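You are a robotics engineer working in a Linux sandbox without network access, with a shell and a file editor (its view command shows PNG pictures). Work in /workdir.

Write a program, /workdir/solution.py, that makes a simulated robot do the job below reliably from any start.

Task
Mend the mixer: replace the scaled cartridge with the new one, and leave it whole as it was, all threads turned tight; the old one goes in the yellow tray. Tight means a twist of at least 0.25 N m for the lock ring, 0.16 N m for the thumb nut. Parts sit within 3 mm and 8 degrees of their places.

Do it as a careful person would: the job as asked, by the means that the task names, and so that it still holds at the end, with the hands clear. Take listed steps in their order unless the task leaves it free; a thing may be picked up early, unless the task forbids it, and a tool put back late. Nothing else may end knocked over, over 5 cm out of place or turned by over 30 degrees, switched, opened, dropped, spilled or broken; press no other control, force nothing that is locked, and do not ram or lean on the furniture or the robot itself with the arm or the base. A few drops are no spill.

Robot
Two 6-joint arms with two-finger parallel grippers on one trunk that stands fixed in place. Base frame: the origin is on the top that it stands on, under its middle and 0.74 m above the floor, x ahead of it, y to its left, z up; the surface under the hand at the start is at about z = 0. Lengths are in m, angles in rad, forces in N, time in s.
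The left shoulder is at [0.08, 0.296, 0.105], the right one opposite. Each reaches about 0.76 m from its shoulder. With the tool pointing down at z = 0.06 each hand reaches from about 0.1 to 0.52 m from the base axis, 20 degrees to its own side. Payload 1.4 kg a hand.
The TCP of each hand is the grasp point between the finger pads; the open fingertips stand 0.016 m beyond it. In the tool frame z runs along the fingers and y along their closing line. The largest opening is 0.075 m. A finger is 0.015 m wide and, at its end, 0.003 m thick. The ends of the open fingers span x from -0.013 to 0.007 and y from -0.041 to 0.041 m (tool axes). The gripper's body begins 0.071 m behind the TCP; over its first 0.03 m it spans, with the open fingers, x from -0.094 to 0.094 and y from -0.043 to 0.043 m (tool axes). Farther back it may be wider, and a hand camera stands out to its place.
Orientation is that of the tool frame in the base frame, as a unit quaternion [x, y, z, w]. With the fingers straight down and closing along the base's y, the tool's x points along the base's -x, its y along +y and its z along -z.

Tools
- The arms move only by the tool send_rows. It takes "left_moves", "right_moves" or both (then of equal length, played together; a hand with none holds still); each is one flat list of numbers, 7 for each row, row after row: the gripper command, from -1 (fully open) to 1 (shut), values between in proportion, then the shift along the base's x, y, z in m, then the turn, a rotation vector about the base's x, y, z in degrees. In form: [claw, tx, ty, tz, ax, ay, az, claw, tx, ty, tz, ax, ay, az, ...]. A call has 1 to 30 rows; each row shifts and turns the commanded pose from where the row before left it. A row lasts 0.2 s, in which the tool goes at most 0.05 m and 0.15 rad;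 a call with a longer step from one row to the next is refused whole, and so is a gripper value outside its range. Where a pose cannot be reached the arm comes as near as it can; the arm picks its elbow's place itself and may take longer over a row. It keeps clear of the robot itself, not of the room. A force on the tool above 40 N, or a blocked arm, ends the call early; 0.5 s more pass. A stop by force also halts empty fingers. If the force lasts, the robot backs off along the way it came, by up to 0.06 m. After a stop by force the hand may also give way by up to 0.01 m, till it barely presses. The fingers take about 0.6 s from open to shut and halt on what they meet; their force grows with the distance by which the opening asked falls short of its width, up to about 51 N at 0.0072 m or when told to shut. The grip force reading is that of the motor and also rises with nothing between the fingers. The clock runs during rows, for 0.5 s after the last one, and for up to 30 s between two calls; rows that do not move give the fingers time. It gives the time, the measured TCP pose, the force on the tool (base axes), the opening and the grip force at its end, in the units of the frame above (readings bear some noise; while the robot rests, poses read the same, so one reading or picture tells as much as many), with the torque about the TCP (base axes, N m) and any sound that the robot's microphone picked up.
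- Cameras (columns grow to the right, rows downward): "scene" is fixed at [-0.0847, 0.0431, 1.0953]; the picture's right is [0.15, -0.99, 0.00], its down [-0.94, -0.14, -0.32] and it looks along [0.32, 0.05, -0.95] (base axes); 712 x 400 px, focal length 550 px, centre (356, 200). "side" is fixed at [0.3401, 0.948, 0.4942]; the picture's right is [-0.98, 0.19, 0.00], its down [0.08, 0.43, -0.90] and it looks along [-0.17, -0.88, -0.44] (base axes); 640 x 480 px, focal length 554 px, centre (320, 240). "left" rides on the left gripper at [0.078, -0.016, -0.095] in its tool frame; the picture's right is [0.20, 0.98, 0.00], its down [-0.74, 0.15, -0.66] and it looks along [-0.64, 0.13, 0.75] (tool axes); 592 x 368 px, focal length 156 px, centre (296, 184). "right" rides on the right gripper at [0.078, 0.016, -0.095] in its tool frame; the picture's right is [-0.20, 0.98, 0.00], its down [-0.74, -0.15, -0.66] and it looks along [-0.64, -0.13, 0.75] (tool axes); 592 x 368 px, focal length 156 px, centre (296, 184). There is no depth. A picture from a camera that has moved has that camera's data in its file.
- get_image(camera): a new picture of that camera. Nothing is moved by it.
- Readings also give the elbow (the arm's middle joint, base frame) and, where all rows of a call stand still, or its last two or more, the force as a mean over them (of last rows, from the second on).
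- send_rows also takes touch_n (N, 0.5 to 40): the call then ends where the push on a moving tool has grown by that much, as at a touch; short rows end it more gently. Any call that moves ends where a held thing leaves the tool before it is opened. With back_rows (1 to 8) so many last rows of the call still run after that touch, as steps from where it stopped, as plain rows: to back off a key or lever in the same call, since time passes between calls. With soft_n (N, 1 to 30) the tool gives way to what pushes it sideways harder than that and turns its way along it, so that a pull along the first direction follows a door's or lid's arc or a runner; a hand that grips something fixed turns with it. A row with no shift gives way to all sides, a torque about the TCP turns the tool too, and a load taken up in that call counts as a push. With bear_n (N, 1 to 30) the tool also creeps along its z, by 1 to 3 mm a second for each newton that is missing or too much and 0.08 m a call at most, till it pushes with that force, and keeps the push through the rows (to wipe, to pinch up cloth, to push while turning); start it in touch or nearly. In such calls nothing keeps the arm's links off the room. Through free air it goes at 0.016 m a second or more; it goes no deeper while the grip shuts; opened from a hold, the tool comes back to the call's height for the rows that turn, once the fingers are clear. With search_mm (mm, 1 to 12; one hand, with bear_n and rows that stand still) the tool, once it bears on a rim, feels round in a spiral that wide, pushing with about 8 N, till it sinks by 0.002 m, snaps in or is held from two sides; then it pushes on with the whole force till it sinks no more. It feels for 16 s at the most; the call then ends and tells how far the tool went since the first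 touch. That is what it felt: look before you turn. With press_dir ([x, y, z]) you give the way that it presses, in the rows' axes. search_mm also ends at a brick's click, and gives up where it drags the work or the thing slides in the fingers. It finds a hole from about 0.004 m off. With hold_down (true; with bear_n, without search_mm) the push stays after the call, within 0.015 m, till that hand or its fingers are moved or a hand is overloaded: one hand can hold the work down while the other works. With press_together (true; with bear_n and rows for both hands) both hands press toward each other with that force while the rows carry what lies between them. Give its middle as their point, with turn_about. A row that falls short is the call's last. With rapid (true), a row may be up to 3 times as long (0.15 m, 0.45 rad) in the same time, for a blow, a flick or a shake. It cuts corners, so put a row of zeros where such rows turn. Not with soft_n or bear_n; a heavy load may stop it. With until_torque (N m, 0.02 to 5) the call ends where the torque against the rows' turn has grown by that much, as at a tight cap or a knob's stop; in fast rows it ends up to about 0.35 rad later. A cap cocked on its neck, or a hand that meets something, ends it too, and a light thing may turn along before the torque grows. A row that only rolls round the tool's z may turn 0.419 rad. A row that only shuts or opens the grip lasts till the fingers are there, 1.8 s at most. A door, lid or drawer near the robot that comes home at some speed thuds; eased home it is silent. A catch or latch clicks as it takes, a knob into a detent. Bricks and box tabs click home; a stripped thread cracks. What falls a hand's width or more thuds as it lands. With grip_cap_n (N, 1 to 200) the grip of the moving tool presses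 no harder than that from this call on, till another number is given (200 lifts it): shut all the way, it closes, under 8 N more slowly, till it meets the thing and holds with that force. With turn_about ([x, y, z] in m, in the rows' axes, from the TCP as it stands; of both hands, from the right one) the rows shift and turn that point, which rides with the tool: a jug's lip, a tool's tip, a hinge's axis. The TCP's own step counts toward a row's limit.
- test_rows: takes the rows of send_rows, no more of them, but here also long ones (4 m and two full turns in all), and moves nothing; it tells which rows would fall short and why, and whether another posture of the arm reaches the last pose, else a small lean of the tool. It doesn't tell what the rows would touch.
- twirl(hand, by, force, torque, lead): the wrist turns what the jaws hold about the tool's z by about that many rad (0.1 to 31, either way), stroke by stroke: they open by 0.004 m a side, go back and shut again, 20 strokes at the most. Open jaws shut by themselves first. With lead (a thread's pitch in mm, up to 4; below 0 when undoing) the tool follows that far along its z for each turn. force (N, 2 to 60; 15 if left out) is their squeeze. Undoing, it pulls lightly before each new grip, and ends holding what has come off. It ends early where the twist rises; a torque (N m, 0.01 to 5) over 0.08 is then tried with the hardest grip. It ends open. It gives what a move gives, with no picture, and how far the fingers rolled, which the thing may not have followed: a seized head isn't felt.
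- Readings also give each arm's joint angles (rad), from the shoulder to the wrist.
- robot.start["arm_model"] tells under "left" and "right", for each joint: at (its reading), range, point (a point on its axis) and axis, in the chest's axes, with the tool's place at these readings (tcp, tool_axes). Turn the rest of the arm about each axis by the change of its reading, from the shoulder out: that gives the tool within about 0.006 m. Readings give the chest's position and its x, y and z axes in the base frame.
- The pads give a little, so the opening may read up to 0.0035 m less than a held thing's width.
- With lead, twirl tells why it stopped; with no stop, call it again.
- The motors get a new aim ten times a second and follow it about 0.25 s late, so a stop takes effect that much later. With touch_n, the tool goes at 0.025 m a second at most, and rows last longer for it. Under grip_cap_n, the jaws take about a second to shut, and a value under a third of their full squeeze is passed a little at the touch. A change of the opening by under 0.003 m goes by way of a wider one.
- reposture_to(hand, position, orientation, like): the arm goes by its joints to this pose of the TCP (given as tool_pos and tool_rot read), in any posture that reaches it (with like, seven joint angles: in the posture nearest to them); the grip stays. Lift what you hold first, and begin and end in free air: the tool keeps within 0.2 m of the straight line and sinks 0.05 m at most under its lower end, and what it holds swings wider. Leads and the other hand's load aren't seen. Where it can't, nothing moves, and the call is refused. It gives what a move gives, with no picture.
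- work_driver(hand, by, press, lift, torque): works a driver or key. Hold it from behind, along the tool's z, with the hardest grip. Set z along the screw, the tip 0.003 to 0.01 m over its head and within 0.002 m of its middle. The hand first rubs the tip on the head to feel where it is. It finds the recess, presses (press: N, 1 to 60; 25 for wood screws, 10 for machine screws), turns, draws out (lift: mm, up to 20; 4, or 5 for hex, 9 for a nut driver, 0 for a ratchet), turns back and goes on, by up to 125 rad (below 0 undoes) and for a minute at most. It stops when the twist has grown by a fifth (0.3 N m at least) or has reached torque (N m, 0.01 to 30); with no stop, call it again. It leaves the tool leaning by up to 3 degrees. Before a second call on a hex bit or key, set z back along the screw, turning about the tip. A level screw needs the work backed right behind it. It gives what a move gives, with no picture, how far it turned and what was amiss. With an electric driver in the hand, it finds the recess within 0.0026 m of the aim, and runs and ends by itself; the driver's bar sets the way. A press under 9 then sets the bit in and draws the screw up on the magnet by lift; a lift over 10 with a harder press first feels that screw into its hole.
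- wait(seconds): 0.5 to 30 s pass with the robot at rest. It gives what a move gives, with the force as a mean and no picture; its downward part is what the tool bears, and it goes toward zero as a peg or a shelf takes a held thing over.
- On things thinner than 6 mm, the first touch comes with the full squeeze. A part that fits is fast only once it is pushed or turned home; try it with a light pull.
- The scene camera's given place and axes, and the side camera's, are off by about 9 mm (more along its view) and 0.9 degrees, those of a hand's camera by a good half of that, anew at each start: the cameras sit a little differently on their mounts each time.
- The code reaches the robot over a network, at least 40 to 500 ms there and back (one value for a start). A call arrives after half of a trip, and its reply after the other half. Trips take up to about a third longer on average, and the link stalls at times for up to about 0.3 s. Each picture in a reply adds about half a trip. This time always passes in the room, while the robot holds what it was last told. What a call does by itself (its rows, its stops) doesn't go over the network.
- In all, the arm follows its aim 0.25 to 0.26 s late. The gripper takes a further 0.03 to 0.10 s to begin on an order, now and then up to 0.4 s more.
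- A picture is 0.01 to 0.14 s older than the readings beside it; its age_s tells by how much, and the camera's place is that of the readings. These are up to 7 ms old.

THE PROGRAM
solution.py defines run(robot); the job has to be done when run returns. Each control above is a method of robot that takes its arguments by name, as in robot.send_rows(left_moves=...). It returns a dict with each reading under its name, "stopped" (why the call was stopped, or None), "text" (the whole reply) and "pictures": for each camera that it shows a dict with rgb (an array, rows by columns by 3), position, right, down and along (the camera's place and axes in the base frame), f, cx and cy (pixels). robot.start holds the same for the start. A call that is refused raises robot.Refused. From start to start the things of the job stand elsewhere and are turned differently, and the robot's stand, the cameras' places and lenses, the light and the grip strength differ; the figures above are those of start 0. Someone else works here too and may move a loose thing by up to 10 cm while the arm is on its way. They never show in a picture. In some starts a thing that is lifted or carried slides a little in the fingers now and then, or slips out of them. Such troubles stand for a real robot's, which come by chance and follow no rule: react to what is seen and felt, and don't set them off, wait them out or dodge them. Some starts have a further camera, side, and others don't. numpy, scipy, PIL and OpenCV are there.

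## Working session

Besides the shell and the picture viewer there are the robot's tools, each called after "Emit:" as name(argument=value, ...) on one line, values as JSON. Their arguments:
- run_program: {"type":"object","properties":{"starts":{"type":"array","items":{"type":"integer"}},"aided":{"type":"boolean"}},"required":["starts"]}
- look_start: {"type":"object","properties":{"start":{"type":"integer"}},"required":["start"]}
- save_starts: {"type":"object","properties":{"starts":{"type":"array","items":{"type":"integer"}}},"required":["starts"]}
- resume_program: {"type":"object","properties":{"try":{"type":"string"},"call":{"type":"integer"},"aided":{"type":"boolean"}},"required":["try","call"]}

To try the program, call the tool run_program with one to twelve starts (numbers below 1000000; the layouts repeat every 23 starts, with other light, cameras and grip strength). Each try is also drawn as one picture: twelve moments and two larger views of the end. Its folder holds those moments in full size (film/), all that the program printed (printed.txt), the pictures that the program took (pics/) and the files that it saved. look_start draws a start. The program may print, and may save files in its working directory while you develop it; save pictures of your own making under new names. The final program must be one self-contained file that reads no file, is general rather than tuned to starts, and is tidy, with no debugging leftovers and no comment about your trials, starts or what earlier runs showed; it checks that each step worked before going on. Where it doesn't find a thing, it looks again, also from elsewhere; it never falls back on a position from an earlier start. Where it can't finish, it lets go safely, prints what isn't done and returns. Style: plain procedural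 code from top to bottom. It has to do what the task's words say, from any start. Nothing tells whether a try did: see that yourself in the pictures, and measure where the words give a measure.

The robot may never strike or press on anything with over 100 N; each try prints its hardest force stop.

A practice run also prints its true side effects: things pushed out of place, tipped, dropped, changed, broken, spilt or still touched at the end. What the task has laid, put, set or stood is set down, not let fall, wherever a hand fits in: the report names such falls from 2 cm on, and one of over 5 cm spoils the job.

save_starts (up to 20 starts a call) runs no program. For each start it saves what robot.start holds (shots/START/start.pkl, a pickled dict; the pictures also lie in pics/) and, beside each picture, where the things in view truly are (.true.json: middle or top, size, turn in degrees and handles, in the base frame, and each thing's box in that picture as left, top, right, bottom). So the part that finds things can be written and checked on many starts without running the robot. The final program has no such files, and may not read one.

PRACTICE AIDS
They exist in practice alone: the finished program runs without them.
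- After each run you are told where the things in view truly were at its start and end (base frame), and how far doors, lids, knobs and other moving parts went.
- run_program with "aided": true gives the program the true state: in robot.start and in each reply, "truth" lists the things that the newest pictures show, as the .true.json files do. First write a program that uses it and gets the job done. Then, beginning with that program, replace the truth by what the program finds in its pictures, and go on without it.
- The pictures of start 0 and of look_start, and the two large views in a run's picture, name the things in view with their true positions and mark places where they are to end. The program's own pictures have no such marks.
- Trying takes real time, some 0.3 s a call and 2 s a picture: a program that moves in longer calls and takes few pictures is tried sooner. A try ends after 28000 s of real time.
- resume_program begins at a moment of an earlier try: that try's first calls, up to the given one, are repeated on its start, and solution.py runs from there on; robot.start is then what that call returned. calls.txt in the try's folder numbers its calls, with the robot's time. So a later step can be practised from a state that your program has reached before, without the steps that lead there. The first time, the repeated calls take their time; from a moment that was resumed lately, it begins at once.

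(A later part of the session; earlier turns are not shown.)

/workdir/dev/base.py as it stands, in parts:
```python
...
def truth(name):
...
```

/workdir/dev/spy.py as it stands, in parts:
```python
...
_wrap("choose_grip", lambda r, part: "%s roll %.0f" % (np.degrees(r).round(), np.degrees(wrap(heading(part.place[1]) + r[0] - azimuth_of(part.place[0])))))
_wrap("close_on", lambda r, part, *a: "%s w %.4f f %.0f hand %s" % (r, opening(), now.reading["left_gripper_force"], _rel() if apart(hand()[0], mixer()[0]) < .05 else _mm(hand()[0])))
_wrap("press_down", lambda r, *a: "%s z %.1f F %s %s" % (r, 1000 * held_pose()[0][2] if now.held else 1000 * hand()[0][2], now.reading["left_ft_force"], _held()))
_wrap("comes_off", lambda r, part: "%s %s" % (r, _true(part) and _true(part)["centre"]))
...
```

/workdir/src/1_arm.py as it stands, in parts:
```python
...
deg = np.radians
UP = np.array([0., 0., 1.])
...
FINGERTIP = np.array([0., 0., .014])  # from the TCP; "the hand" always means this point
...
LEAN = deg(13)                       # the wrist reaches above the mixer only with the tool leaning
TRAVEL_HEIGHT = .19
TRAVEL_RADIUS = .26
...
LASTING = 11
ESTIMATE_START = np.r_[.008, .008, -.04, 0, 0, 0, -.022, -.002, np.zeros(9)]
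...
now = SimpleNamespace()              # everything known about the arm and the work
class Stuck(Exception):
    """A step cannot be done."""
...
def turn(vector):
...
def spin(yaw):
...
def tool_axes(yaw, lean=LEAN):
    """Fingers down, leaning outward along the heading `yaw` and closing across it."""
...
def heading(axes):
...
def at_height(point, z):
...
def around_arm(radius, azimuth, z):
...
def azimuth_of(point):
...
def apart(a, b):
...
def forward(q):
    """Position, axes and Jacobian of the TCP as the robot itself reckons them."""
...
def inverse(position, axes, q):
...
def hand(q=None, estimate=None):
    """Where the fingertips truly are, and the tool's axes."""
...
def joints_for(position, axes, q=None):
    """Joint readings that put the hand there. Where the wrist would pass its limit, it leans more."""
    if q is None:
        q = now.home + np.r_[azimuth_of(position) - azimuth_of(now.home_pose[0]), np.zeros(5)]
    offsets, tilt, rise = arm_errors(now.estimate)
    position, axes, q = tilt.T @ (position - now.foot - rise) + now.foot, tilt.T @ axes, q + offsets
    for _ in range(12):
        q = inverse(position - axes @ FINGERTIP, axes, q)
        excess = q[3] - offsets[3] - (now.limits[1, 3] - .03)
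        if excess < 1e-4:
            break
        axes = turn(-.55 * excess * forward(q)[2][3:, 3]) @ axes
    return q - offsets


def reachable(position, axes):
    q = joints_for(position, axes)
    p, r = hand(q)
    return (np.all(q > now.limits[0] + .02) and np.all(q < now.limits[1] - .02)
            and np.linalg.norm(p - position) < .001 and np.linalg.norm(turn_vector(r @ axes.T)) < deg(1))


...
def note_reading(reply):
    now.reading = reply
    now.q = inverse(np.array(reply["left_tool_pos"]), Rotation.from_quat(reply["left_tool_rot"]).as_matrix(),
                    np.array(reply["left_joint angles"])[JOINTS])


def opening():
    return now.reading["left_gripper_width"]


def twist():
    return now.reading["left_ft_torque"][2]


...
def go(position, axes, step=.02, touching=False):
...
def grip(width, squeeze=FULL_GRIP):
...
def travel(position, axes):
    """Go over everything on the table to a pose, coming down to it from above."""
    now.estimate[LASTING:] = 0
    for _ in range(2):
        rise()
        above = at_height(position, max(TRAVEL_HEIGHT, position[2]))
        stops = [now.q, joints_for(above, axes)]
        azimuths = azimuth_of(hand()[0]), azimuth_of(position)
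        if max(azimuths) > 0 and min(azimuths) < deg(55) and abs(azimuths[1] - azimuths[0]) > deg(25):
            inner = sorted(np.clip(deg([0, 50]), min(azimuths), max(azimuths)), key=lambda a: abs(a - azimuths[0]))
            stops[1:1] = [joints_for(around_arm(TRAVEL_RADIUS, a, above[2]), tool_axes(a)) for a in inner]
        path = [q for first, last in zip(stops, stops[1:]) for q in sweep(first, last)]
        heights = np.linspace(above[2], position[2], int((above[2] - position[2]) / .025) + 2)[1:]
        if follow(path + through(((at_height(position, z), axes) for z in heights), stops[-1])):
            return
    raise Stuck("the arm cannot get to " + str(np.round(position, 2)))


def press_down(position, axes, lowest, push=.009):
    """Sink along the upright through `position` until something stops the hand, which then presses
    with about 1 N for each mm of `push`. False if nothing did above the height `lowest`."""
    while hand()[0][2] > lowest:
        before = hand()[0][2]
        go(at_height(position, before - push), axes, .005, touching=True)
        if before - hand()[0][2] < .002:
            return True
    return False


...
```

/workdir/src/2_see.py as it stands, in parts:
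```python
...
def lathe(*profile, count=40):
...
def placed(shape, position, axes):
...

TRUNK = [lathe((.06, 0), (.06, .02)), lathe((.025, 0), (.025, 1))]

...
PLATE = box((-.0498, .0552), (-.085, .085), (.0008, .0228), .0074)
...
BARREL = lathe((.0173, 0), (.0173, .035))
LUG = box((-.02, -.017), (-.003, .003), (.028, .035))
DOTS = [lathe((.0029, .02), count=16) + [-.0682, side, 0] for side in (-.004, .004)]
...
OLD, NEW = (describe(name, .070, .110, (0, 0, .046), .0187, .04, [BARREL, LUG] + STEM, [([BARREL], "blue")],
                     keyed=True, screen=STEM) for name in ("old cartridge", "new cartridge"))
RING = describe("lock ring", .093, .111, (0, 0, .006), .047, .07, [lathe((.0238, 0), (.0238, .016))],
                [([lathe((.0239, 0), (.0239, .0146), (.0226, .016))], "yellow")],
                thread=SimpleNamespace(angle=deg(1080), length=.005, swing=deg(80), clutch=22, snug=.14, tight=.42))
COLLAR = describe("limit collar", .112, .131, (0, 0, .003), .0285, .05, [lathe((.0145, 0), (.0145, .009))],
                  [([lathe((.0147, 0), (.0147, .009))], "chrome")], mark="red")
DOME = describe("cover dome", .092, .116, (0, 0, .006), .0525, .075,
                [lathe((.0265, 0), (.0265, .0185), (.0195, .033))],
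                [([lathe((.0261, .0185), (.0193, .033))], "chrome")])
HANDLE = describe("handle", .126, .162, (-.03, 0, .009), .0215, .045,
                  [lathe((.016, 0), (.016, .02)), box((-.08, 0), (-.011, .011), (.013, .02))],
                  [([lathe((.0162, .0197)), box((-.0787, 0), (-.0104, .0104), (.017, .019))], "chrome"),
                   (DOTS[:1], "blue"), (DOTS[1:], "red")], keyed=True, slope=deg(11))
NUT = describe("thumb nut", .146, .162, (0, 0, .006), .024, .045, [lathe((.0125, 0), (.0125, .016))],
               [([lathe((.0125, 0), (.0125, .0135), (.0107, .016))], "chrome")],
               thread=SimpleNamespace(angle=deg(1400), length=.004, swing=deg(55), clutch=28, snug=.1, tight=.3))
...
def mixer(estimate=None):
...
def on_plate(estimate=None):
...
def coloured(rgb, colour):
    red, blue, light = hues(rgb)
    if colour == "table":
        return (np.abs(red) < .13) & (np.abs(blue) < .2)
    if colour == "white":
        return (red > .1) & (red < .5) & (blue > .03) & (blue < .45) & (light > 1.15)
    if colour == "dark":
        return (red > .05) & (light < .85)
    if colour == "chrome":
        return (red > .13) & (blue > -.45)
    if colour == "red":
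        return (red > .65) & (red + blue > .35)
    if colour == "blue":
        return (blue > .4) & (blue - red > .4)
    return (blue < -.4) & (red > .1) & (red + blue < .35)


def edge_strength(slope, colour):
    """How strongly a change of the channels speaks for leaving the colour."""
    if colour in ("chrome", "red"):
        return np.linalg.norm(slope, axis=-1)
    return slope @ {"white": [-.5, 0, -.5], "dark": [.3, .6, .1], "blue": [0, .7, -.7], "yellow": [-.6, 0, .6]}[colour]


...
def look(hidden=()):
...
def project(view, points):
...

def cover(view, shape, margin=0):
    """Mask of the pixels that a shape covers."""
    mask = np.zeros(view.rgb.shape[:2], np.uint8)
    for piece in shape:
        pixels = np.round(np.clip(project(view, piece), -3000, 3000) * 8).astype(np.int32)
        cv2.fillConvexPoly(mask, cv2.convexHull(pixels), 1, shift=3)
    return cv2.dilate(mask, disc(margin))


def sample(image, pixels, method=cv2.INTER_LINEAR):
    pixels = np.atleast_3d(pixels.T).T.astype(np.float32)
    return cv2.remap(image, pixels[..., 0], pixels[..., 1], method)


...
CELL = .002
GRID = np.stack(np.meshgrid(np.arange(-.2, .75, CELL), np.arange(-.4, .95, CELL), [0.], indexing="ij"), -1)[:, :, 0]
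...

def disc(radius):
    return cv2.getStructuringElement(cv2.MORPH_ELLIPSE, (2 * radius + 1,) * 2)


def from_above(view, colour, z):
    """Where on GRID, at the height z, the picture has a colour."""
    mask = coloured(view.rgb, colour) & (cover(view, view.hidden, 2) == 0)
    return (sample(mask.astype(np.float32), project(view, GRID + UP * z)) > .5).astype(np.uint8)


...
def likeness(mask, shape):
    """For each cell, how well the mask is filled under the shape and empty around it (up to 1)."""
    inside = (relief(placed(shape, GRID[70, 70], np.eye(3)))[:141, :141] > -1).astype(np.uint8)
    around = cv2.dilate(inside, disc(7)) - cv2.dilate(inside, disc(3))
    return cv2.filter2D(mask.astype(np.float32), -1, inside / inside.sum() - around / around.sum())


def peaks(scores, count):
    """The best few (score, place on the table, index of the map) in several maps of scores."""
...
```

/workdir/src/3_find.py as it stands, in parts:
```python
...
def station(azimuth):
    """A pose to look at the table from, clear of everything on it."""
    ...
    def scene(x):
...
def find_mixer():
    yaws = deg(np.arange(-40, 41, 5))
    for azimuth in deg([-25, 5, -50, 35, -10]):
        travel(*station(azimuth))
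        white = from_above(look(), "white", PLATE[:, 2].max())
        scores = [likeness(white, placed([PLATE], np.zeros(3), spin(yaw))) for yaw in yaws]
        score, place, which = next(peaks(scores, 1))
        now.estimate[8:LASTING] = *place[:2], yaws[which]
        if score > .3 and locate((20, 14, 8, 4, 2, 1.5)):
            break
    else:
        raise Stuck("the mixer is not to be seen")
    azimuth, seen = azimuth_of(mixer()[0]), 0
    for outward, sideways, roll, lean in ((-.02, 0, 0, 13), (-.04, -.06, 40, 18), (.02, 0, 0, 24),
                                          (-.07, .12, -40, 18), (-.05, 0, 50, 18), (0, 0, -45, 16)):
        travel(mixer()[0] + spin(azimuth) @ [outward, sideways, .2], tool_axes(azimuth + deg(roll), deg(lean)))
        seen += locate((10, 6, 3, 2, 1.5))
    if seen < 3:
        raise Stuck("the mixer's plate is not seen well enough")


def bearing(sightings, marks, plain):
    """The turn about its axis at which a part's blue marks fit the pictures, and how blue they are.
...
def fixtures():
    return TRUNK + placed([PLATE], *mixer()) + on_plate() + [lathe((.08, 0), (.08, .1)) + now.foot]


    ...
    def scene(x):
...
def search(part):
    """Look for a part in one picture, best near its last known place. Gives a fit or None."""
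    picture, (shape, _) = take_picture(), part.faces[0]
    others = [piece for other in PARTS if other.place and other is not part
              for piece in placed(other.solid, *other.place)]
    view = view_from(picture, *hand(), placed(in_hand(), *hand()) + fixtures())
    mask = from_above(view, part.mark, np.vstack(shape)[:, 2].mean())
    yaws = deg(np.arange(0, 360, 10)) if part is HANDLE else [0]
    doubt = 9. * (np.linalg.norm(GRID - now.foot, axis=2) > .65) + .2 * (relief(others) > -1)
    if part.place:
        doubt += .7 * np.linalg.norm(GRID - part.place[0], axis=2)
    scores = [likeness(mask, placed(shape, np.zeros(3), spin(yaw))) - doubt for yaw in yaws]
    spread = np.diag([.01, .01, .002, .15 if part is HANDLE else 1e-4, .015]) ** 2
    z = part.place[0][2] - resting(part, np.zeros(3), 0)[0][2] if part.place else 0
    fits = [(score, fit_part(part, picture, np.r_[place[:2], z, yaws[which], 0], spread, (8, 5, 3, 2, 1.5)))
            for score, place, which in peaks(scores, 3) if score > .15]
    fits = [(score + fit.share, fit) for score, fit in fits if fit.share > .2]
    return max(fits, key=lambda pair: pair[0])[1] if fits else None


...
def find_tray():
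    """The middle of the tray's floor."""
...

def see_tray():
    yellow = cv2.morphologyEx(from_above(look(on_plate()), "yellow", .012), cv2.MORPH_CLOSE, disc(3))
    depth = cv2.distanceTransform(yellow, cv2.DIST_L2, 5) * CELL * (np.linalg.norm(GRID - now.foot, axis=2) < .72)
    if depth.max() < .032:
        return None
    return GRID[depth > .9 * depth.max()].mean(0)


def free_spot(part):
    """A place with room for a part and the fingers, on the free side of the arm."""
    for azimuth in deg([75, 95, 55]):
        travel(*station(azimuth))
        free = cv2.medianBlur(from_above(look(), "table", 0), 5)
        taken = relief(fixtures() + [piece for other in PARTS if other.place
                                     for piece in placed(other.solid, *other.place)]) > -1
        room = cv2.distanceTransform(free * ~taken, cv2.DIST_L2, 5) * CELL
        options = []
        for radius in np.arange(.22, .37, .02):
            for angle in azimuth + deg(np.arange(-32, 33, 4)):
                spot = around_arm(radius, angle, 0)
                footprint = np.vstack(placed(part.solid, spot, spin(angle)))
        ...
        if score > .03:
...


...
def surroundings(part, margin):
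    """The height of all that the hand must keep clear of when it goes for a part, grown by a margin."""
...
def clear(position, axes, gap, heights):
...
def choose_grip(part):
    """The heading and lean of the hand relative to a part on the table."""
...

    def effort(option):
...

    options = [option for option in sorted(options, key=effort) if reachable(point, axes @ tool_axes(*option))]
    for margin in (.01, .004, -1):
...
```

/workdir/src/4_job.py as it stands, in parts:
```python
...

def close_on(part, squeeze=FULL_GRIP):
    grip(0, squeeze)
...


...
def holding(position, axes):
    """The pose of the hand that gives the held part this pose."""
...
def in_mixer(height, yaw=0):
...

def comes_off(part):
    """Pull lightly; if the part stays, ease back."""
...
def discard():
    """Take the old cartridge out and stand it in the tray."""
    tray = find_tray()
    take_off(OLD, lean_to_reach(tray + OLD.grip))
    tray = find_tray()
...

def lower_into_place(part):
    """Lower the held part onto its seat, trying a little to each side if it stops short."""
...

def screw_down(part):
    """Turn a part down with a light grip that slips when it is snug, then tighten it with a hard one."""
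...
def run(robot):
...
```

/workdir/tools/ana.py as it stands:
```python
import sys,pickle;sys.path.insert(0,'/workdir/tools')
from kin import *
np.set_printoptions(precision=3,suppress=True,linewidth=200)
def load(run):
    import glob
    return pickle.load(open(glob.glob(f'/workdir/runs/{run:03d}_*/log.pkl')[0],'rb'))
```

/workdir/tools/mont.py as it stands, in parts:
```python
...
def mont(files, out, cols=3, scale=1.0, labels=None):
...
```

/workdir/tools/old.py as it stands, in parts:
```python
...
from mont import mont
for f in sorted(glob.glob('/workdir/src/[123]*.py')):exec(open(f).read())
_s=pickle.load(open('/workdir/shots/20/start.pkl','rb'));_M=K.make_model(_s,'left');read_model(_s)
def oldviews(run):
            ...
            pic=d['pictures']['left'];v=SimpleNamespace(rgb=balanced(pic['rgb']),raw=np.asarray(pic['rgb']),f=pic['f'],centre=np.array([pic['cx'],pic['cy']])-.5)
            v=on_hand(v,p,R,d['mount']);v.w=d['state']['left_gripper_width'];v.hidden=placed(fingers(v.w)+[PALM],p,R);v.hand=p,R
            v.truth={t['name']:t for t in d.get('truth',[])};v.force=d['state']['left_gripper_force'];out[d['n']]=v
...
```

```bash
cd /workdir; sed -i "s/v=on_hand(v,p,R,d\['mount'\]);/pic0=v;v=view_from(v,p,R,[],d['mount']);v.picture=pic0;v.mount=d['mount'];/" tools/old.py; sed -i "s#src/\[123\]\*.py#src/*.py#" tools/old.py; cat > /tmp/o.py <<'E'
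exec(open('/workdir/tools/old.py').read())
import time
V={}
for r in (15,16,17,19,20,21,22,23):V.update(oldviews(r))
vars(now).update(estimate=ESTIMATE_START.copy(),held=None,fitted=[OLD,RING,COLLAR,DOME,HANDLE,NUT]);now.estimate[8:11]=.34,.15,0
real_hand=hand
def use(n):
    global hand,take_picture,opening
    v=V[n];now.mount=v.mount;hand=lambda q=None,estimate=None:v.hand if q is None else real_hand(q,estimate);take_picture=lambda:v.picture;opening=lambda:v.w;return v
N={HANDLE.name:'mixer handle'};ims=[]
for part,ns in((NUT,(256,295,333,335,726,818)),(HANDLE,(256,293,335,468,756,789)),(DOME,(293,335,468,587,756)),(COLLAR,(335,468,726)),(RING,(468,587,756)),(NEW,(300,495,497,509,511))):
    for n in ns:
        if n not in V:continue
        v=use(n);t0=time.time();part.place=None;f=search(part);t=v.truth.get(N.get(part.name,part.name))
        print(part.name,n,t and t['centre'],t and t['yaw'],f and (f.x.round(3),f.count,round(f.share,2)),'%.1fs'%(time.time()-t0))
S=[]
for n in(300,509,511,513):
    v=use(n);f=search(NEW)
    if f:S.append((f.view,f.x[:3]));print(np.degrees(bearing(S[-1:],LUG*[1,.6,1],[BARREL])[0]),bearing(S[-1:],LUG*[1,.6,1],[BARREL])[1])
for n in(216,232,234,813):
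    v=use(n);print('dot',bearing([(look(),in_mixer(HANDLE.seat-.004)[0])],(DOTS[0]+DOTS[0].mean(0))/2,[]))
for n in(218,222,263,300,495,497):
    v=use(n);print('tray',see_tray(),v.truth.get('scrap tray',{}).get('centre'))
    white=from_above(look(),'white',.0228);yaws=deg(np.arange(-40,41,5));print('plate',list(peaks([likeness(white,placed([PLATE],np.zeros(3),spin(y))) for y in yaws],2)))
now.fitted=[]
for p,y in(((.24,.12,0),79),((.136,.072,0),133),((.24,-.13,0),219),((.19,-.06,0),24)):
    NEW.place=np.array(p),spin(deg(y));t0=time.time();print(np.degrees(choose_grip(NEW)),time.time()-t0)
E
python3 /tmp/o.py
```

```text
thumb nut 256 [0.029, 0.557, 0.008] 38.0 (array([ 0.027,  0.56 , -0.004,  0.   , -0.043]), 29, 0.48) 0.5s
thumb nut 333 [0.029, 0.557, 0.008] 38.0 (array([ 0.02 ,  0.511,  0.003, -0.   ,  0.025]), 40, 0.71) 0.3s
thumb nut 335 [0.029, 0.557, 0.008] 38.0 (array([ 0.02 ,  0.511,  0.006, -0.   ,  0.057]), 42, 0.89) 0.2s
thumb nut 726 [0.029, 0.557, 0.008] 38.0 (array([ 0.02 ,  0.511,  0.004, -0.   ,  0.029]), 38, 0.72) 0.3s
thumb nut 818 [0.029, 0.557, 0.008] 38.0 (array([ 0.025,  0.568, -0.004,  0.   , -0.036]), 24, 0.53) 0.3s
handle 256 [0.104, 0.58, 0.007] -11.0 (array([0.112, 0.613, 0.001, 1.376, 0.008]), 109, 0.58) 3.9s
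handle 293 [0.106, 0.579, 0.007] -10.0 None 2.9s
handle 335 [0.106, 0.579, 0.007] -10.0 (array([0.113, 0.614, 0.   , 1.394, 0.004]), 108, 0.96) 3.0s
handle 468 [0.106, 0.579, 0.007] -10.0 None 2.8s
handle 756 [0.106, 0.579, 0.007] -10.0 None 2.7s
handle 789 [0.106, 0.579, 0.007] -10.0 (array([0.112, 0.616, 0.001, 1.4  , 0.004]), 147, 0.89) 2.5s
cover dome 293 [0.197, 0.562, 0.017] -1.0 None 0.1s
cover dome 335 [0.197, 0.562, 0.017] -3.0 (array([0.197, 0.564, 0.   , 0.   , 0.001]), 69, 0.69) 0.3s
cover dome 468 [0.197, 0.562, 0.017] -3.0 None 0.1s
cover dome 587 [0.197, 0.562, 0.017] -3.0 None 0.1s
cover dome 756 [0.197, 0.562, 0.017] -3.0 None 0.1s
limit collar 335 [0.02, 0.511, 0.005] 39.0 (array([ 0.019,  0.514,  0.001, -0.   ,  0.012]), 44, 0.92) 0.2s
limit collar 468 [0.02, 0.511, 0.005] 39.0 None 0.1s
limit collar 726 [0.02, 0.511, 0.005] 39.0 (array([ 0.019,  0.515,  0.002, -0.   ,  0.013]), 51, 0.93) 0.2s
lock ring 468 [0.153, 0.473, 0.008] -34.0 None 0.1s
lock ring 587 [0.155, 0.474, 0.008] -34.0 None 0.1s
lock ring 756 [0.34, 0.15, 0.101] -134.0 None 0.1s
new cartridge 300 [0.191, -0.061, 0.043] -66.0 (array([ 0.187, -0.069,  0.001, -0.   , -0.   ]), 10, 1.0) 0.2s
new cartridge 495 [0.191, -0.061, 0.043] -66.0 (array([ 0.19 , -0.065,  0.002,  0.   ,  0.019]), 42, 0.82) 0.3s
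new cartridge 497 [0.191, -0.061, 0.043] -66.0 (array([ 0.191, -0.06 ,  0.001,  0.   ,  0.005]), 75, 0.74) 0.3s
new cartridge 509 [0.191, -0.061, 0.043] -66.0 (array([ 0.195, -0.058,  0.001, -0.   ,  0.008]), 42, 0.78) 0.3s
new cartridge 511 [0.191, -0.061, 0.043] -66.0 (array([ 0.193, -0.06 ,  0.003, -0.   ,  0.021]), 46, 0.72) 0.3s
-29.999999999999996 0.012113702296020495
101.0 0.06819545720527614
-34.0 0.0668600196889499
-33.0 0.031009760669349
dot (np.float64(0.08726646259971647), np.float64(0.32100471135817343))
dot (np.float64(0.0), np.float64(0.45490619670751153))
dot (np.float64(0.0), np.float64(0.46932777399506365))
dot (np.float64(-0.017453292519943295), np.float64(0.5305329930366972))
tray [ 0.383 -0.075  0.   ] [0.356, -0.067, 0.013]
plate [(np.float32(0.5651585), array([0.33 , 0.148, 0.   ]), np.int64(9)), (np.float32(0.46171817), array([0.31 , 0.154, 0.   ]), np.int64(5))]
tray [ 0.362 -0.068  0.   ] [0.356, -0.067, 0.013]
plate [(np.float32(0.6779557), array([0.328, 0.15 , 0.   ]), np.int64(10)), (np.float32(0.46767133), array([0.33, 0.13, 0.  ]), np.int64(10))]
tray [ 0.348 -0.105  0.   ] [0.356, -0.067, 0.013]
plate [(np.float32(0.5820978), array([0.34 , 0.152, 0.   ]), np.int64(8)), (np.float32(0.5359506), array([0.338, 0.174, 0.   ]), np.int64(8))]
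tray [ 0.35  -0.101  0.   ] [0.356, -0.067, 0.013]
plate [(np.float32(0.55308115), array([0.338, 0.15 , 0.   ]), np.int64(8)), (np.float32(0.46585712), array([0.342, 0.208, 0.   ]), np.int64(7))]
tray None [0.356, -0.067, 0.013]
plate [(np.float32(0.6608557), array([0.51, 0.24, 0.  ]), np.int64(10)), (np.float32(0.6098834), array([0.334, 0.144, 0.   ]), np.int64(8))]
tray None [0.356, -0.067, 0.013]
plate [(np.float32(0.3889486), array([0.538, 0.206, 0.   ]), np.int64(0)), (np.float32(0.36602062), array([0.524, 0.19 , 0.   ]), np.int64(0))]
[-30.  37.] 0.5729551315307617
[160.  13.] 0.7222838401794434
[20. 13.] 1.605499029159546
[-60.  13.] 0.8877072334289551
```

```bash
cd /workdir; python3 - <<'E'
s=open('/workdir/src/2_see.py').read()
a=s.index('def cover(');b=s.index('def sample(')
s=s[:a]+'''def in_front(view, piece):
    """A convex piece without what lies behind the camera."""
    depth = ((piece - view.position) @ view.axes[:, 2:]) - .01
    ahead = depth[:, 0] > 0
    share = depth[ahead, None] / (depth[ahead, None] - depth[~ahead])
    return np.vstack([piece[ahead], (piece[ahead, None] * (1 - share) + piece[~ahead] * share).reshape(-1, 3)])


def cover(view, shape, margin=0):
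    """Mask of the pixels that a shape covers."""
    mask = np.zeros(view.rgb.shape[:2], np.uint8)
    for piece in shape:
        pixels = np.round(project(view, in_front(view, piece)) * 8).astype(np.int32)
        if len(pixels):
            cv2.fillConvexPoly(mask, cv2.convexHull(pixels), 1, shift=3)
    return cv2.dilate(mask, disc(margin))


'''+s[b:]
s=s.replace('''    """Where on GRID, at the height z, the picture has a colour."""
    mask = coloured(view.rgb, colour) & (cover(view, view.hidden, 2) == 0)
    return (sample(mask.astype(np.float32), project(view, GRID + UP * z)) > .5).astype(np.uint8)''','''    """For each cell of GRID at the height z: 1 if it shows the colour, 0 if not, and 0.5 if it is not seen."""
    mask = (coloured(view.rgb, colour) - .5) * (cover(view, view.hidden, 2) == 0)
    return sample(mask.astype(np.float32), project(view, GRID + UP * z)) + .5''').replace('cv2.filter2D(mask.astype(np.float32),','cv2.filter2D(mask,')
s=s.replace('''        return (red > .13) & (blue > -.45)
''','''        return (red > .13) & (red < .7) & (blue > -.35)
    if colour == "reddish":
        return red > .13
''').replace('("chrome", "red")','("chrome", "reddish", "red")').replace('''(.0147, .009))], "chrome")]''','''(.0147, .009))], "reddish")]''')
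s=s.replace('lathe((.0125, 0), (.0125, .0135), (.0107, .016))','lathe((.0122, .0137), (.0107, .016))')
s=s.replace('TRUNK = [lathe((.06, 0), (.06, .02)), lathe((.025, 0), (.025, 1))]','TRUNK = [lathe((.06, 0), (.06, .02), count=12), lathe((.025, 0), (.025, 1), count=12)]')
s=s.replace('\n\n\nTRUNK =','\nTRUNK =').replace('\n\nTRUNK =','\nTRUNK =')
open('/workdir/src/2_see.py','w').write(s)

s=open('/workdir/src/3_find.py').read()
s=s.replace('''        scores = [likeness(white, placed([PLATE], np.zeros(3), spin(yaw))) for yaw in yaws]''','''        scores = [likeness(white, placed([PLATE], np.zeros(3), spin(yaw))) - (REACH > .45) for yaw in yaws]''').replace('REACH > .45','distances(now.foot) > .45')
s=s.replace('9. * (np.linalg.norm(GRID - now.foot, axis=2) > .65)','9. * (distances(now.foot) > .65)').replace('.7 * np.linalg.norm(GRID - part.place[0], axis=2)','.7 * distances(part.place[0])')
s=s.replace('TRUNK + placed([PLATE], *mixer())','TRUNK + placed([PLATE[::9]], *mixer())')
s=s.replace('(8, 5, 3, 2, 1.5)))','(6, 4, 2.5, 1.5)))')
a=s.index('def see_tray(');b=s.index('def free_spot(')
s=s[:a]+'''def see_tray():
    yellow = from_above(look(on_plate()), "yellow", .012)
    smooth = cv2.GaussianBlur(yellow, (0, 0), .03 / CELL) * (distances(now.foot) < .72)
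    return GRID[smooth > smooth.max() - .03].mean(0) if smooth.max() > .62 else None


'''+s[b:]
s=s.replace('cv2.medianBlur(from_above(look(), "table", 0), 5)','cv2.medianBlur(np.uint8(from_above(look(), "table", 0) > .6), 5)')
a=s.index('    options = [option for option in sorted(options, key=effort)')
s=s[:a]+'''    wide, narrow = surroundings(part, .01), surroundings(part, .004)
    costs = {}
    for option in options:
        r = axes @ tool_axes(*option)
        cramped = 0 if clear(point, r, part.gap, wide) else 3 if clear(point, r, part.gap, narrow) else 30
        costs[option] = effort(option) + cramped
    for option in sorted(options, key=costs.get):
        if reachable(point, axes @ tool_axes(*option)):
            return option
    raise Stuck(f"the {part.name} is out of reach")
'''
open('/workdir/src/3_find.py','w').write(s)
s=open('/workdir/src/2_see.py').read()
s=s.replace('def disc(radius):','''def distances(point):
    return np.linalg.norm((GRID - point)[..., :2], axis=2)


def disc(radius):''')
open('/workdir/src/2_see.py','w').write(s)
E
sed -i 's/^now.fitted=\[\]/now.fitted=[]\nfor e in np.arange(2.2,3.15,.1):print(round(e,1),np.linalg.norm(forward(np.r_[0,1.5,e,0,0,0])[0]-forward(np.r_[0,1.5,e,1,0,0])[0]).round(3),end=" ");q=np.r_[0,1.5,e,0,0,0];print(abs(np.linalg.det(forward(q)[2])).round(4))\nprint(now.limits)/' /tmp/o.py; python3 /tmp/o.py | cut -c1-200
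```

```text
thumb nut 256 [0.029, 0.557, 0.008] 38.0 (array([0.03 , 0.559, 0.   , 0.   , 0.001]), 44, 0.76) 0.4s
thumb nut 333 [0.029, 0.557, 0.008] 38.0 (array([ 0.029,  0.558,  0.002, -0.   ,  0.019]), 29, 0.83) 0.3s
thumb nut 335 [0.029, 0.557, 0.008] 38.0 (array([0.028, 0.559, 0.002, 0.   , 0.023]), 20, 0.65) 0.3s
thumb nut 726 [0.029, 0.557, 0.008] 38.0 (array([0.029, 0.561, 0.002, 0.   , 0.018]), 19, 0.76) 0.3s
thumb nut 818 [0.029, 0.557, 0.008] 38.0 (array([0.027, 0.56 , 0.003, 0.   , 0.024]), 33, 0.79) 0.3s
handle 256 [0.104, 0.58, 0.007] -11.0 (array([0.112, 0.613, 0.001, 1.375, 0.008]), 108, 0.57) 4.2s
handle 293 [0.106, 0.579, 0.007] -10.0 (array([ 0.114,  0.614, -0.   ,  1.391, -0.003]), 113, 0.74) 3.4s
handle 335 [0.106, 0.579, 0.007] -10.0 (array([0.113, 0.614, 0.   , 1.394, 0.004]), 107, 0.96) 3.1s
handle 468 [0.106, 0.579, 0.007] -10.0 (array([ 0.11 ,  0.614, -0.002,  1.404, -0.033]), 44, 0.9) 3.2s
handle 756 [0.106, 0.579, 0.007] -10.0 (array([0.111, 0.616, 0.   , 1.406, 0.003]), 121, 0.68) 3.3s
handle 789 [0.106, 0.579, 0.007] -10.0 (array([0.112, 0.616, 0.001, 1.4  , 0.004]), 147, 0.89) 3.2s
cover dome 293 [0.197, 0.562, 0.017] -1.0 (array([0.062, 0.84 , 0.001, 0.   , 0.003]), 13, 0.42) 0.3s
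cover dome 335 [0.197, 0.562, 0.017] -3.0 (array([0.197, 0.564, 0.   , 0.   , 0.002]), 69, 0.69) 0.3s
cover dome 468 [0.197, 0.562, 0.017] -3.0 (array([ 0.196,  0.564,  0.001, -0.   ,  0.007]), 48, 0.87) 0.3s
cover dome 587 [0.197, 0.562, 0.017] -3.0 (array([ 0.196,  0.568,  0.001, -0.   ,  0.004]), 46, 0.81) 0.3s
cover dome 756 [0.197, 0.562, 0.017] -3.0 (array([ 0.197,  0.568, -0.001,  0.   , -0.011]), 49, 0.55) 0.3s
limit collar 335 [0.02, 0.511, 0.005] 39.0 (array([ 0.019,  0.514,  0.001, -0.   ,  0.012]), 43, 0.9) 0.2s
limit collar 468 [0.02, 0.511, 0.005] 39.0 (array([0.017, 0.514, 0.001, 0.   , 0.013]), 47, 0.96) 0.2s
limit collar 726 [0.02, 0.511, 0.005] 39.0 (array([ 0.019,  0.515,  0.002, -0.   ,  0.013]), 51, 0.93) 0.2s
lock ring 468 [0.153, 0.473, 0.008] -34.0 (array([ 0.153,  0.478, -0.002, -0.   , -0.023]), 56, 0.8) 0.2s
lock ring 587 [0.155, 0.474, 0.008] -34.0 (array([0.154, 0.479, 0.001, 0.   , 0.005]), 78, 0.88) 0.2s
lock ring 756 [0.34, 0.15, 0.101] -134.0 None 0.2s
new cartridge 300 [0.191, -0.061, 0.043] -66.0 (array([ 0.187, -0.07 ,  0.001, -0.   , -0.   ]), 10, 1.0) 0.2s
new cartridge 495 [0.191, -0.061, 0.043] -66.0 (array([ 0.19 , -0.065,  0.002,  0.   ,  0.02 ]), 42, 0.82) 0.2s
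new cartridge 497 [0.191, -0.061, 0.043] -66.0 (array([ 0.191, -0.06 ,  0.001,  0.   ,  0.006]), 75, 0.72) 0.2s
new cartridge 509 [0.191, -0.061, 0.043] -66.0 (array([ 0.195, -0.058,  0.001, -0.   ,  0.008]), 42, 0.78) 0.2s
new cartridge 511 [0.191, -0.061, 0.043] -66.0 (array([ 0.193, -0.059,  0.003, -0.   ,  0.019]), 47, 0.73) 0.2s
-29.999999999999996 0.01189031902257228
101.0 0.06816135772208493
-34.0 0.06642220380387533
-36.0 0.02412548996856171
dot (np.float64(0.08726646259971647), np.float64(0.32100471135817343))
dot (np.float64(0.0), np.float64(0.45490619670751153))
dot (np.float64(0.0), np.float64(0.46932777399506365))
dot (np.float64(-0.017453292519943295), np.float64(0.5305329930366972))
tray [ 0.382 -0.075  0.   ] [0.356, -0.067, 0.013]
plate [(np.float32(0.5622446), array([0.33 , 0.148, 0.   ]), np.int64(9)), (np.float32(0.45922455), array([0.31 , 0.154, 0.   ]), np.int64(5))]
tray [ 0.363 -0.07   0.   ] [0.356, -0.067, 0.013]
plate [(np.float32(0.67754287), array([0.328, 0.15 , 0.   ]), np.int64(10)), (np.float32(0.46509457), array([0.33, 0.13, 0.  ]), np.int64(10))]
tray [ 0.355 -0.091  0.   ] [0.356, -0.067, 0.013]
plate [(np.float32(0.4802534), array([0.34 , 0.156, 0.   ]), np.int64(8)), (np.float32(0.46652323), array([0.34 , 0.184, 0.   ]), np.int64(8))]
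tray [ 0.355 -0.09   0.   ] [0.356, -0.067, 0.013]
plate [(np.float32(0.44941297), array([0.34, 0.15, 0.  ]), np.int64(8)), (np.float32(0.43619418), array([0.342, 0.218, 0.   ]), np.int64(7))]
tray None [0.356, -0.067, 0.013]
plate [(np.float32(0.5576276), array([0.512, 0.242, 0.   ]), np.int64(9)), (np.float32(0.53370696), array([0.334, 0.144, 0.   ]), np.int64(8))]
tray [ 0.34  -0.104  0.   ] [0.356, -0.067, 0.013]
plate [(np.float32(0.33227664), array([0.538, 0.208, 0.   ]), np.int64(0)), (np.float32(0.31924292), array([0.336, 0.15 , 0.   ]), np.int64(8))]
2.2 0.083 0.0
2.3 0.083 0.0
2.4 0.083 0.0
2.5 0.083 0.0
2.6 0.083 0.0
2.7 0.083 0.0
2.8 0.083 0.0
2.9 0.083 0.0
3.0 0.083 0.0
3.1 0.083 0.0
[[-2.583 -1.536  0.035 -1.536  0.035 -2.059]
 [ 3.019  2.059  3.054  1.536  3.107  2.059]]
[-20.  13.] 0.1342637538909912
[160.  13.] 0.1305217742919922
[20. 13.] 0.07687234878540039
[-60.  13.] 0.07243561744689941
```

```bash
cd /workdir; cat > /tmp/o2.py <<'E'
exec(open('/tmp/o.py').read().split('N={HANDLE')[0])
for e in np.arange(2.2,3.15,.1):print(round(e,1),abs(np.linalg.det(forward(np.r_[0,1.5,e,0,1.57,0])[2])).round(4),end=' | ')
print(now.home)
ims=[]
for n in(293,756,335):
    v=use(n);view=look(fixtures());m=from_above(view,'chrome',.026);s=likeness(m,DOME.faces[0][0]);print(list(peaks([s],4)))
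    ims+=[np.ascontiguousarray(v.raw[:,:,::-1]),cv2.cvtColor(np.uint8(m[50:300,350:650]*255),cv2.COLOR_GRAY2BGR).repeat(2,0).repeat(2,1)]
mont(ims,'v/a.png',2)
E
python3 /tmp/o2.py
```

```text
2.2 0.0102 | 2.3 0.008 | 2.4 0.006 | 2.5 0.0042 | 2.6 0.0027 | 2.7 0.0015 | 2.8 0.0006 | 2.9 0.0001 | 3.0 0.0004 | 3.1 0.0005 | [0.01  0.432 1.331 1.383 1.56  0.012]
[(np.float32(0.46544233), array([0.448, 0.542, 0.   ]), np.int64(0)), (np.float32(0.4609015), array([0.11 , 0.598, 0.   ]), np.int64(0)), (np.float32(0.40285856), array([0.06 , 0.828, 0.   ]), np.int64(0)), (np.float32(0.38029945), array([-0.054,  0.614,  0.   ]), np.int64(0))]
[(np.float32(0.7119615), array([0.196, 0.564, 0.   ]), np.int64(0)), (np.float32(0.49054), array([0.11 , 0.598, 0.   ]), np.int64(0)), (np.float32(0.48840907), array([-0.2  ,  0.874,  0.   ]), np.int64(0)), (np.float32(0.45771596), array([0.438, 0.542, 0.   ]), np.int64(0))]
[(np.float32(0.71752435), array([0.194, 0.562, 0.   ]), np.int64(0)), (np.float32(0.50187504), array([0.108, 0.594, 0.   ]), np.int64(0)), (np.float32(0.41913468), array([0.178, 0.548, 0.   ]), np.int64(0)), (np.float32(0.41694158), array([-0.074,  0.698,  0.   ]), np.int64(0))]
```

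View /workdir/v/a.png

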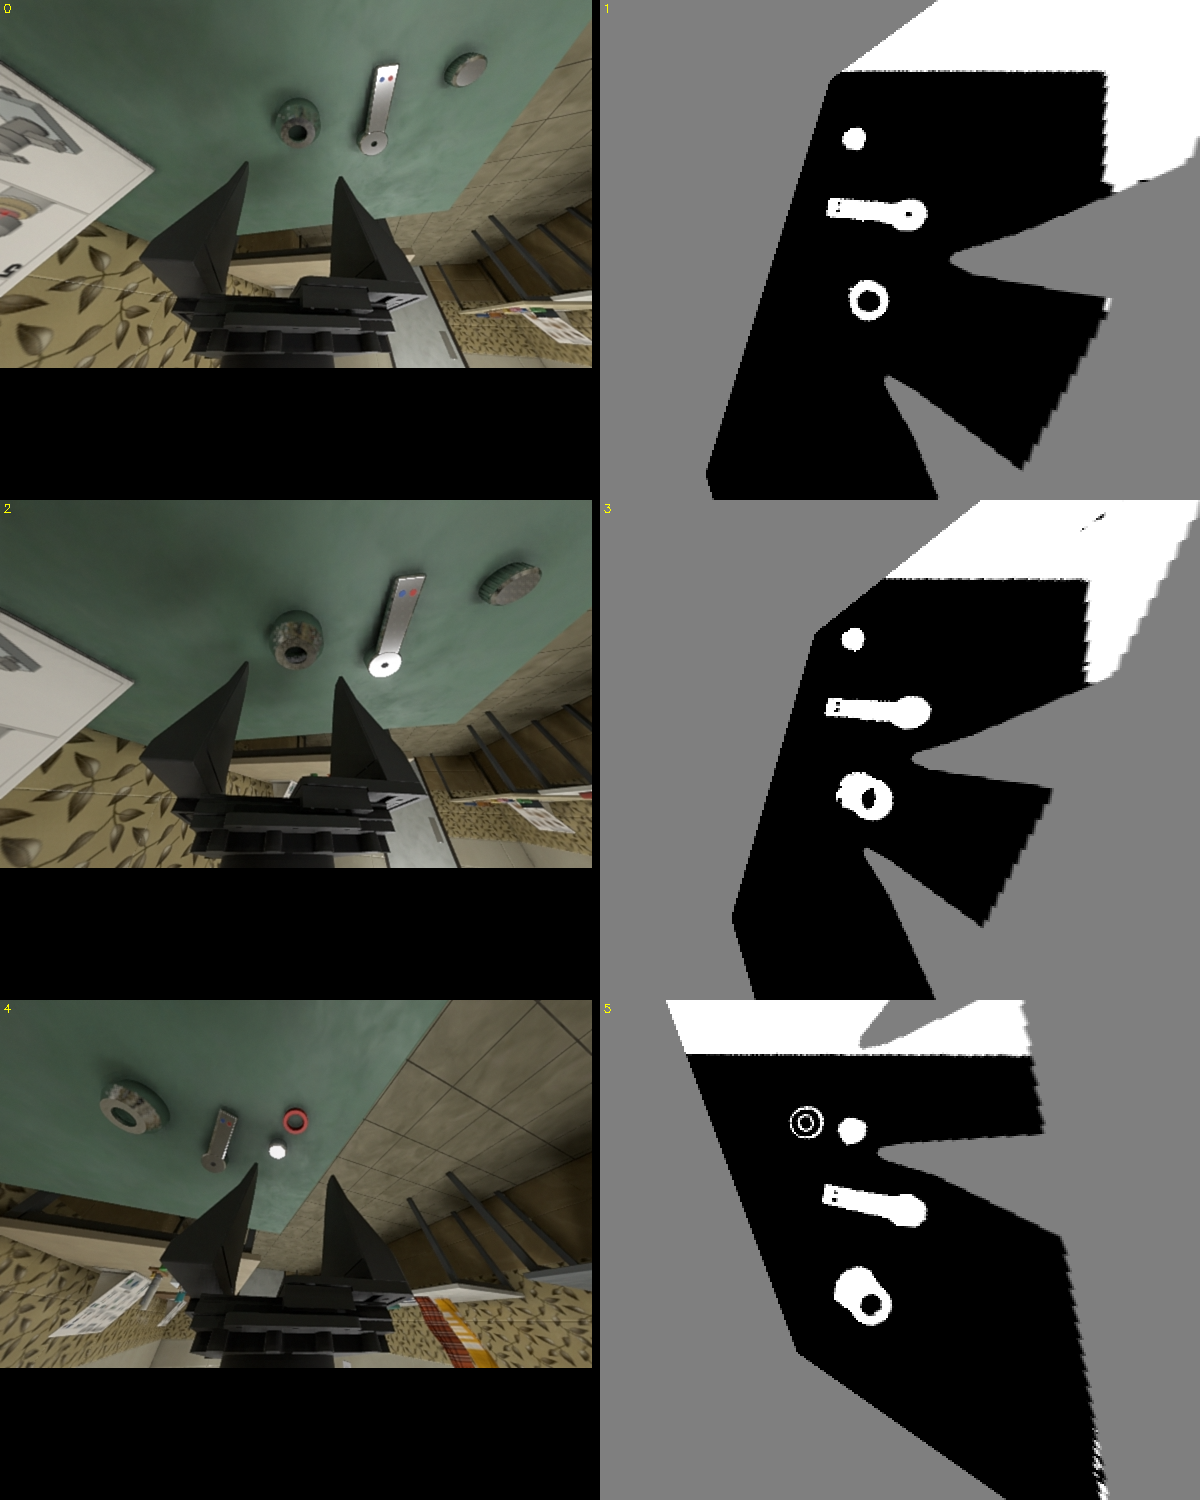

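```bash
cd /workdir; python3 - <<'E'
s=open('/workdir/src/2_see.py').read()
s=s.replace('[([lathe((.0261, .0185), (.0193, .033))], "chrome")]','[([lathe((.0193, .033))], "chrome")]')
open('/workdir/src/2_see.py','w').write(s)
s=open('/workdir/src/1_arm.py').read()
a=s.index('    for _ in range(12):\n        q = inverse(');b=s.index('def reachable(')
s=s[:a]+'''    across = spin(azimuth_of(position))[:, 1]
    for _ in range(25):
        found = inverse(position - axes @ FINGERTIP, axes, q)
        if found[2] > STRAIGHTEST or np.linalg.norm(forward(found)[0] + axes @ FINGERTIP - position) > 1e-4:
            more = .04
        else:
            q, more = found, .55 * (found[3] - offsets[3] - (now.limits[1, 3] - .03))
        if more < 5e-5:
            break
        axes = turn(-more * across) @ axes
    return q - offsets


'''+s[b:]
s=s.replace('Where the wrist would pass its limit, it leans more."""','Where the arm cannot, the tool leans outward more."""')
s=s.replace('TRAVEL_HEIGHT = .19','STRAIGHTEST = 2.55                   # the elbow\'s reading at the longest reach that is used\nTRAVEL_HEIGHT = .19')
open('/workdir/src/1_arm.py','w').write(s)
s=open('/workdir/src/4_job.py').read()
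a=s.index('    tray = find_tray()\n    axes =');b=s.index('def lower_into_place(')
s=s[:a]+'''    for _ in range(4):
        for height in (TRAVEL_HEIGHT - OLD.grip[2], .07):
            axes = spin(azimuth_of(tray) - now.held.turn)
            travel(*holding(tray + UP * height, axes))
            before, tray = tray, see_tray()
            if tray is None or apart(tray, before) > .035:
                tray = find_tray() if tray is None else tray
                break
        else:
            return set_down((before + tray) / 2 + UP * .004, axes)
    raise Stuck("the yellow tray is not where it was seen")


'''+s[b:]
open('/workdir/src/4_job.py','w').write(s)
s=open('/workdir/src/1_arm.py').read()
s=s.replace('''    now.estimate[LASTING:] = 0
    for _ in range(2):''','''    now.estimate[LASTING:] = 0
    if apart(hand()[0], position) < .03 and hand()[0][2] > position[2] and go(position, axes):
        return
    for _ in range(2):''') if 0 else s
open('/workdir/src/1_arm.py','w').write(s)
E
cat > dev/mock.py <<'E'
import sys,glob,pickle,traceback,json
for f in sorted(glob.glob('/workdir/src/*.py')):exec(open(f).read())
S=int(sys.argv[1]);start=pickle.load(open(f'/workdir/shots/{S}/start.pkl','rb'));T={}
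for f in glob.glob(f'/workdir/shots/{S}/**/*.true.json',recursive=True):
    d=json.load(open(f))
    for t in (d if isinstance(d,list) else d.get('things',d.get('truth',[]))): T[t['name']]=t
def frames():
    f=sys._getframe();o={}
    while f:o.setdefault(f.f_code.co_name,f.f_locals);f=f.f_back
    return o
class R:
    class Refused(Exception):pass
    def __init__(s):s.start=start;s.aim=None;s.t=0;s.w=.075;s.n=0;s.trace=[];s.pics=0
    def reply(s,q):
        p,r,_=forward(q);F=frames();tz=0
        if 'screw_down' in F:
            L=F['screw_down'];tz=.5 if 'height' in L and L['turned']>L['thread'].angle else .1
        s.n+=1
        return {'t':s.t,'left_tool_pos':p,'left_tool_rot':Rotation.from_matrix(r).as_quat(),'left_joint angles':np.insert(q,2,0),'left_gripper_width':s.w,'left_gripper_force':0,'left_ft_torque':[0,0,tz],'left_ft_force':[0,0,0],'text':'','stopped':None}
    def reposture_to(s,hand,position,orientation,like=None):
        if hand=='left':s.aim=inverse(np.array(position),Rotation.from_quat(orientation).as_matrix(),now.q)
        return s.reply(now.q)
    def send_rows(s,left_moves,grip_cap_n):
        if s.aim is None:s.aim=now.q
        p,r,_=forward(s.aim);q=now.q;F=frames();rows=np.reshape(left_moves,(-1,7));assert len(rows)<=30
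        for row in rows:
            assert np.linalg.norm(row[1:4])<=.05 and np.linalg.norm(deg(row[4:]))<=.15
            p=p+row[1:4];r=turn(deg(row[4:]))@r;s.aim=inverse(p,r,s.aim);s.t+=.2
            if np.linalg.norm(forward(s.aim)[0]-p)>1e-3 or (s.aim<now.limits[0]).any() or (s.aim>now.limits[1]).any():print('UNREACH',[k for k in F][1:7],s.aim.round(2))
            d=s.aim-now.sag-q;q=q+np.sign(d)*np.maximum(np.abs(d)-now.friction,0);s.trace.append(hand(q)[0])
            w=(1-row[0])/2*.075;s.w=w if w>.001 else F['close_on']['part'].width if 'close_on' in F else s.w
        s.t+=.7
        if now.held:
            part=now.held.part;hp,hr=hand(q);z=(hp+hr@now.held.position)[2]
            floor=0 if apart(hp,mixer()[0])>.05 else part.seat+(part.thread.length if part.thread else 0)
            if z<floor and 'press_down' in F:q=joints_for(hp+UP*(floor-z),hr,q)
        if 'comes_off' in F and F['unscrew']['turned']<F['unscrew']['thread'].angle:q=now.q
        return s.reply(q)
def take_picture():
    rob.pics+=1;return SimpleNamespace(rgb=np.ones((368,592,3),np.float32),f=156,centre=np.array([295.5,183.5]))
def fit_outline(scene,start,cov,reaches):
    scene(start);return SimpleNamespace(x=np.array(start),covariance=cov,count=99,share=.9)
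_pk=peaks
def peaks(scores,count):
    F=frames()
    if 'search' in F:
        part=F['search']['part'];pl=part.place or (np.array(T['new cartridge']['centre']),np.eye(3))
        yield 1,at_height(pl[0],0),int(round(np.degrees(heading(pl[1]))/10))%36*(part is HANDLE)
    else:yield 1,at_height(T['cover dome']['centre'],0),8
def see_tray():take_picture();return at_height(T['scrap tray']['centre'],0)
_b=bearing;first=[1]
def bearing(s,m,p):
    _b(s,m,p)
    if not p:return 0,1
    return (deg(T['new cartridge']['yaw']+90) if not hasattr(NEW,'y') else NEW.y),1
_sd=set_down
def set_down(p,a):
    part=now.held.part;_sd(p,a);part.y=heading(a);print('  down',part.name,p.round(2),round(np.degrees(heading(a))),end=';')
_cg=choose_grip
def choose_grip(part):
    o=_cg(part)
    if part is NEW:print(' grip',np.degrees(o).round(),end=';')
    return o
rob=R();run(rob);print(S,'calls',rob.n,'pics',rob.pics,'t',round(rob.t))
E
time python3 dev/mock.py 20
```

```text
  down thumb nut [0.23 0.55 0.  ] 55;  down handle [-0.02  0.65  0.  ] 103;  down cover dome [0.03 0.6  0.  ] 95;  down limit collar [0.14 0.59 0.  ] 75;  down lock ring [0.01 0.6  0.  ] 99;  down old cartridge [ 0.36 -0.07  0.  ] -23; grip [-50.  13.]; grip [-60.  13.];Not done: the lock ring is out of reach
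20 calls 233 pics 61 t 665
real	0m10.562s
user	0m10.043s
sys	0m0.579s
```

```bash
cd /workdir; sed -i "s/print('  down',part.name,p.round(2),/print('  down',part.name,p.round(2),part.place[0].round(3),/" dev/mock.py; python3 dev/mock.py 20
```

```text
  down thumb nut [0.23 0.55 0.  ] [ 0.232  0.546 -0.002] 55;  down handle [-0.02  0.65  0.  ] [-0.308  0.246  0.   ] 103;  down cover dome [0.03 0.6  0.  ] [-0.239  0.256 -0.002] 95;  down limit collar [0.14 0.59 0.  ] [ 0.138  0.591 -0.002] 75;  down lock ring [0.01 0.6  0.  ] [-0.239  0.256 -0.002] 99;  down old cartridge [ 0.36 -0.07  0.  ] [ 0.356 -0.067 -0.002] -23; grip [-50.  13.]; grip [-60.  13.];Not done: the lock ring is out of reach
20 calls 233 pics 61 t 665
```

```bash
cd /workdir; cat > /tmp/t.py <<'E'
exec(open('/workdir/tools/old.py').read())
now.estimate=ESTIMATE_START.copy()
print(now.home,now.home_pose[0],now.foot)
for a in(0,60,85,95,105):
    q=joints_for(*station(deg(a)));print(a,q.round(2),hand(q)[0].round(3))
    for r in(.3,.36):
      q=joints_for(around_arm(r,deg(a),.19),tool_axes(deg(a)));print(a,q.round(2),hand(q)[0].round(3))
E
python3 /tmp/t.py
```

```text
[0.01  0.432 1.331 1.383 1.56  0.012] [0.397 0.294 0.117] [0.06 0.3  0.  ]
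0 [ 0.   -0.03  1.52  1.47  1.57  0.  ] [0.32 0.3  0.19]
0 [0.   0.13 1.36 1.47 1.57 0.  ] [0.36 0.3  0.19]
0 [0.   0.35 1.08 1.51 1.57 0.  ] [0.42 0.3  0.19]
60 [-1.02 -0.04  1.52  1.47  1.6   0.02] [0.19  0.525 0.19 ]
60 [-1.02  0.11  1.36  1.48  1.59  0.02] [0.21 0.56 0.19]
60 [-1.03  0.34  1.08  1.51  1.59  0.02] [0.24  0.612 0.19 ]
85 [-1.45 -0.05  1.52  1.47  1.6   0.03] [0.083 0.559 0.19 ]
85 [-1.46  0.1   1.37  1.48  1.6   0.02] [0.086 0.599 0.19 ]
85 [-1.46  0.33  1.09  1.51  1.6   0.02] [0.091 0.659 0.19 ]
95 [ 4.66 -0.06  1.53  1.47  1.6   0.03] [0.037 0.559 0.19 ]
95 [4.65 0.09 1.37 1.48 1.6  0.02] [0.034 0.599 0.19 ]
95 [4.65 0.32 1.09 1.51 1.6  0.02] [0.029 0.659 0.19 ]
105 [ 4.48 -0.06  1.53  1.47  1.6   0.03] [-0.007  0.551  0.19 ]
105 [4.48 0.09 1.37 1.48 1.6  0.02] [-0.018  0.59   0.19 ]
105 [4.47 0.32 1.09 1.51 1.6  0.02] [-0.033  0.648  0.19 ]
```

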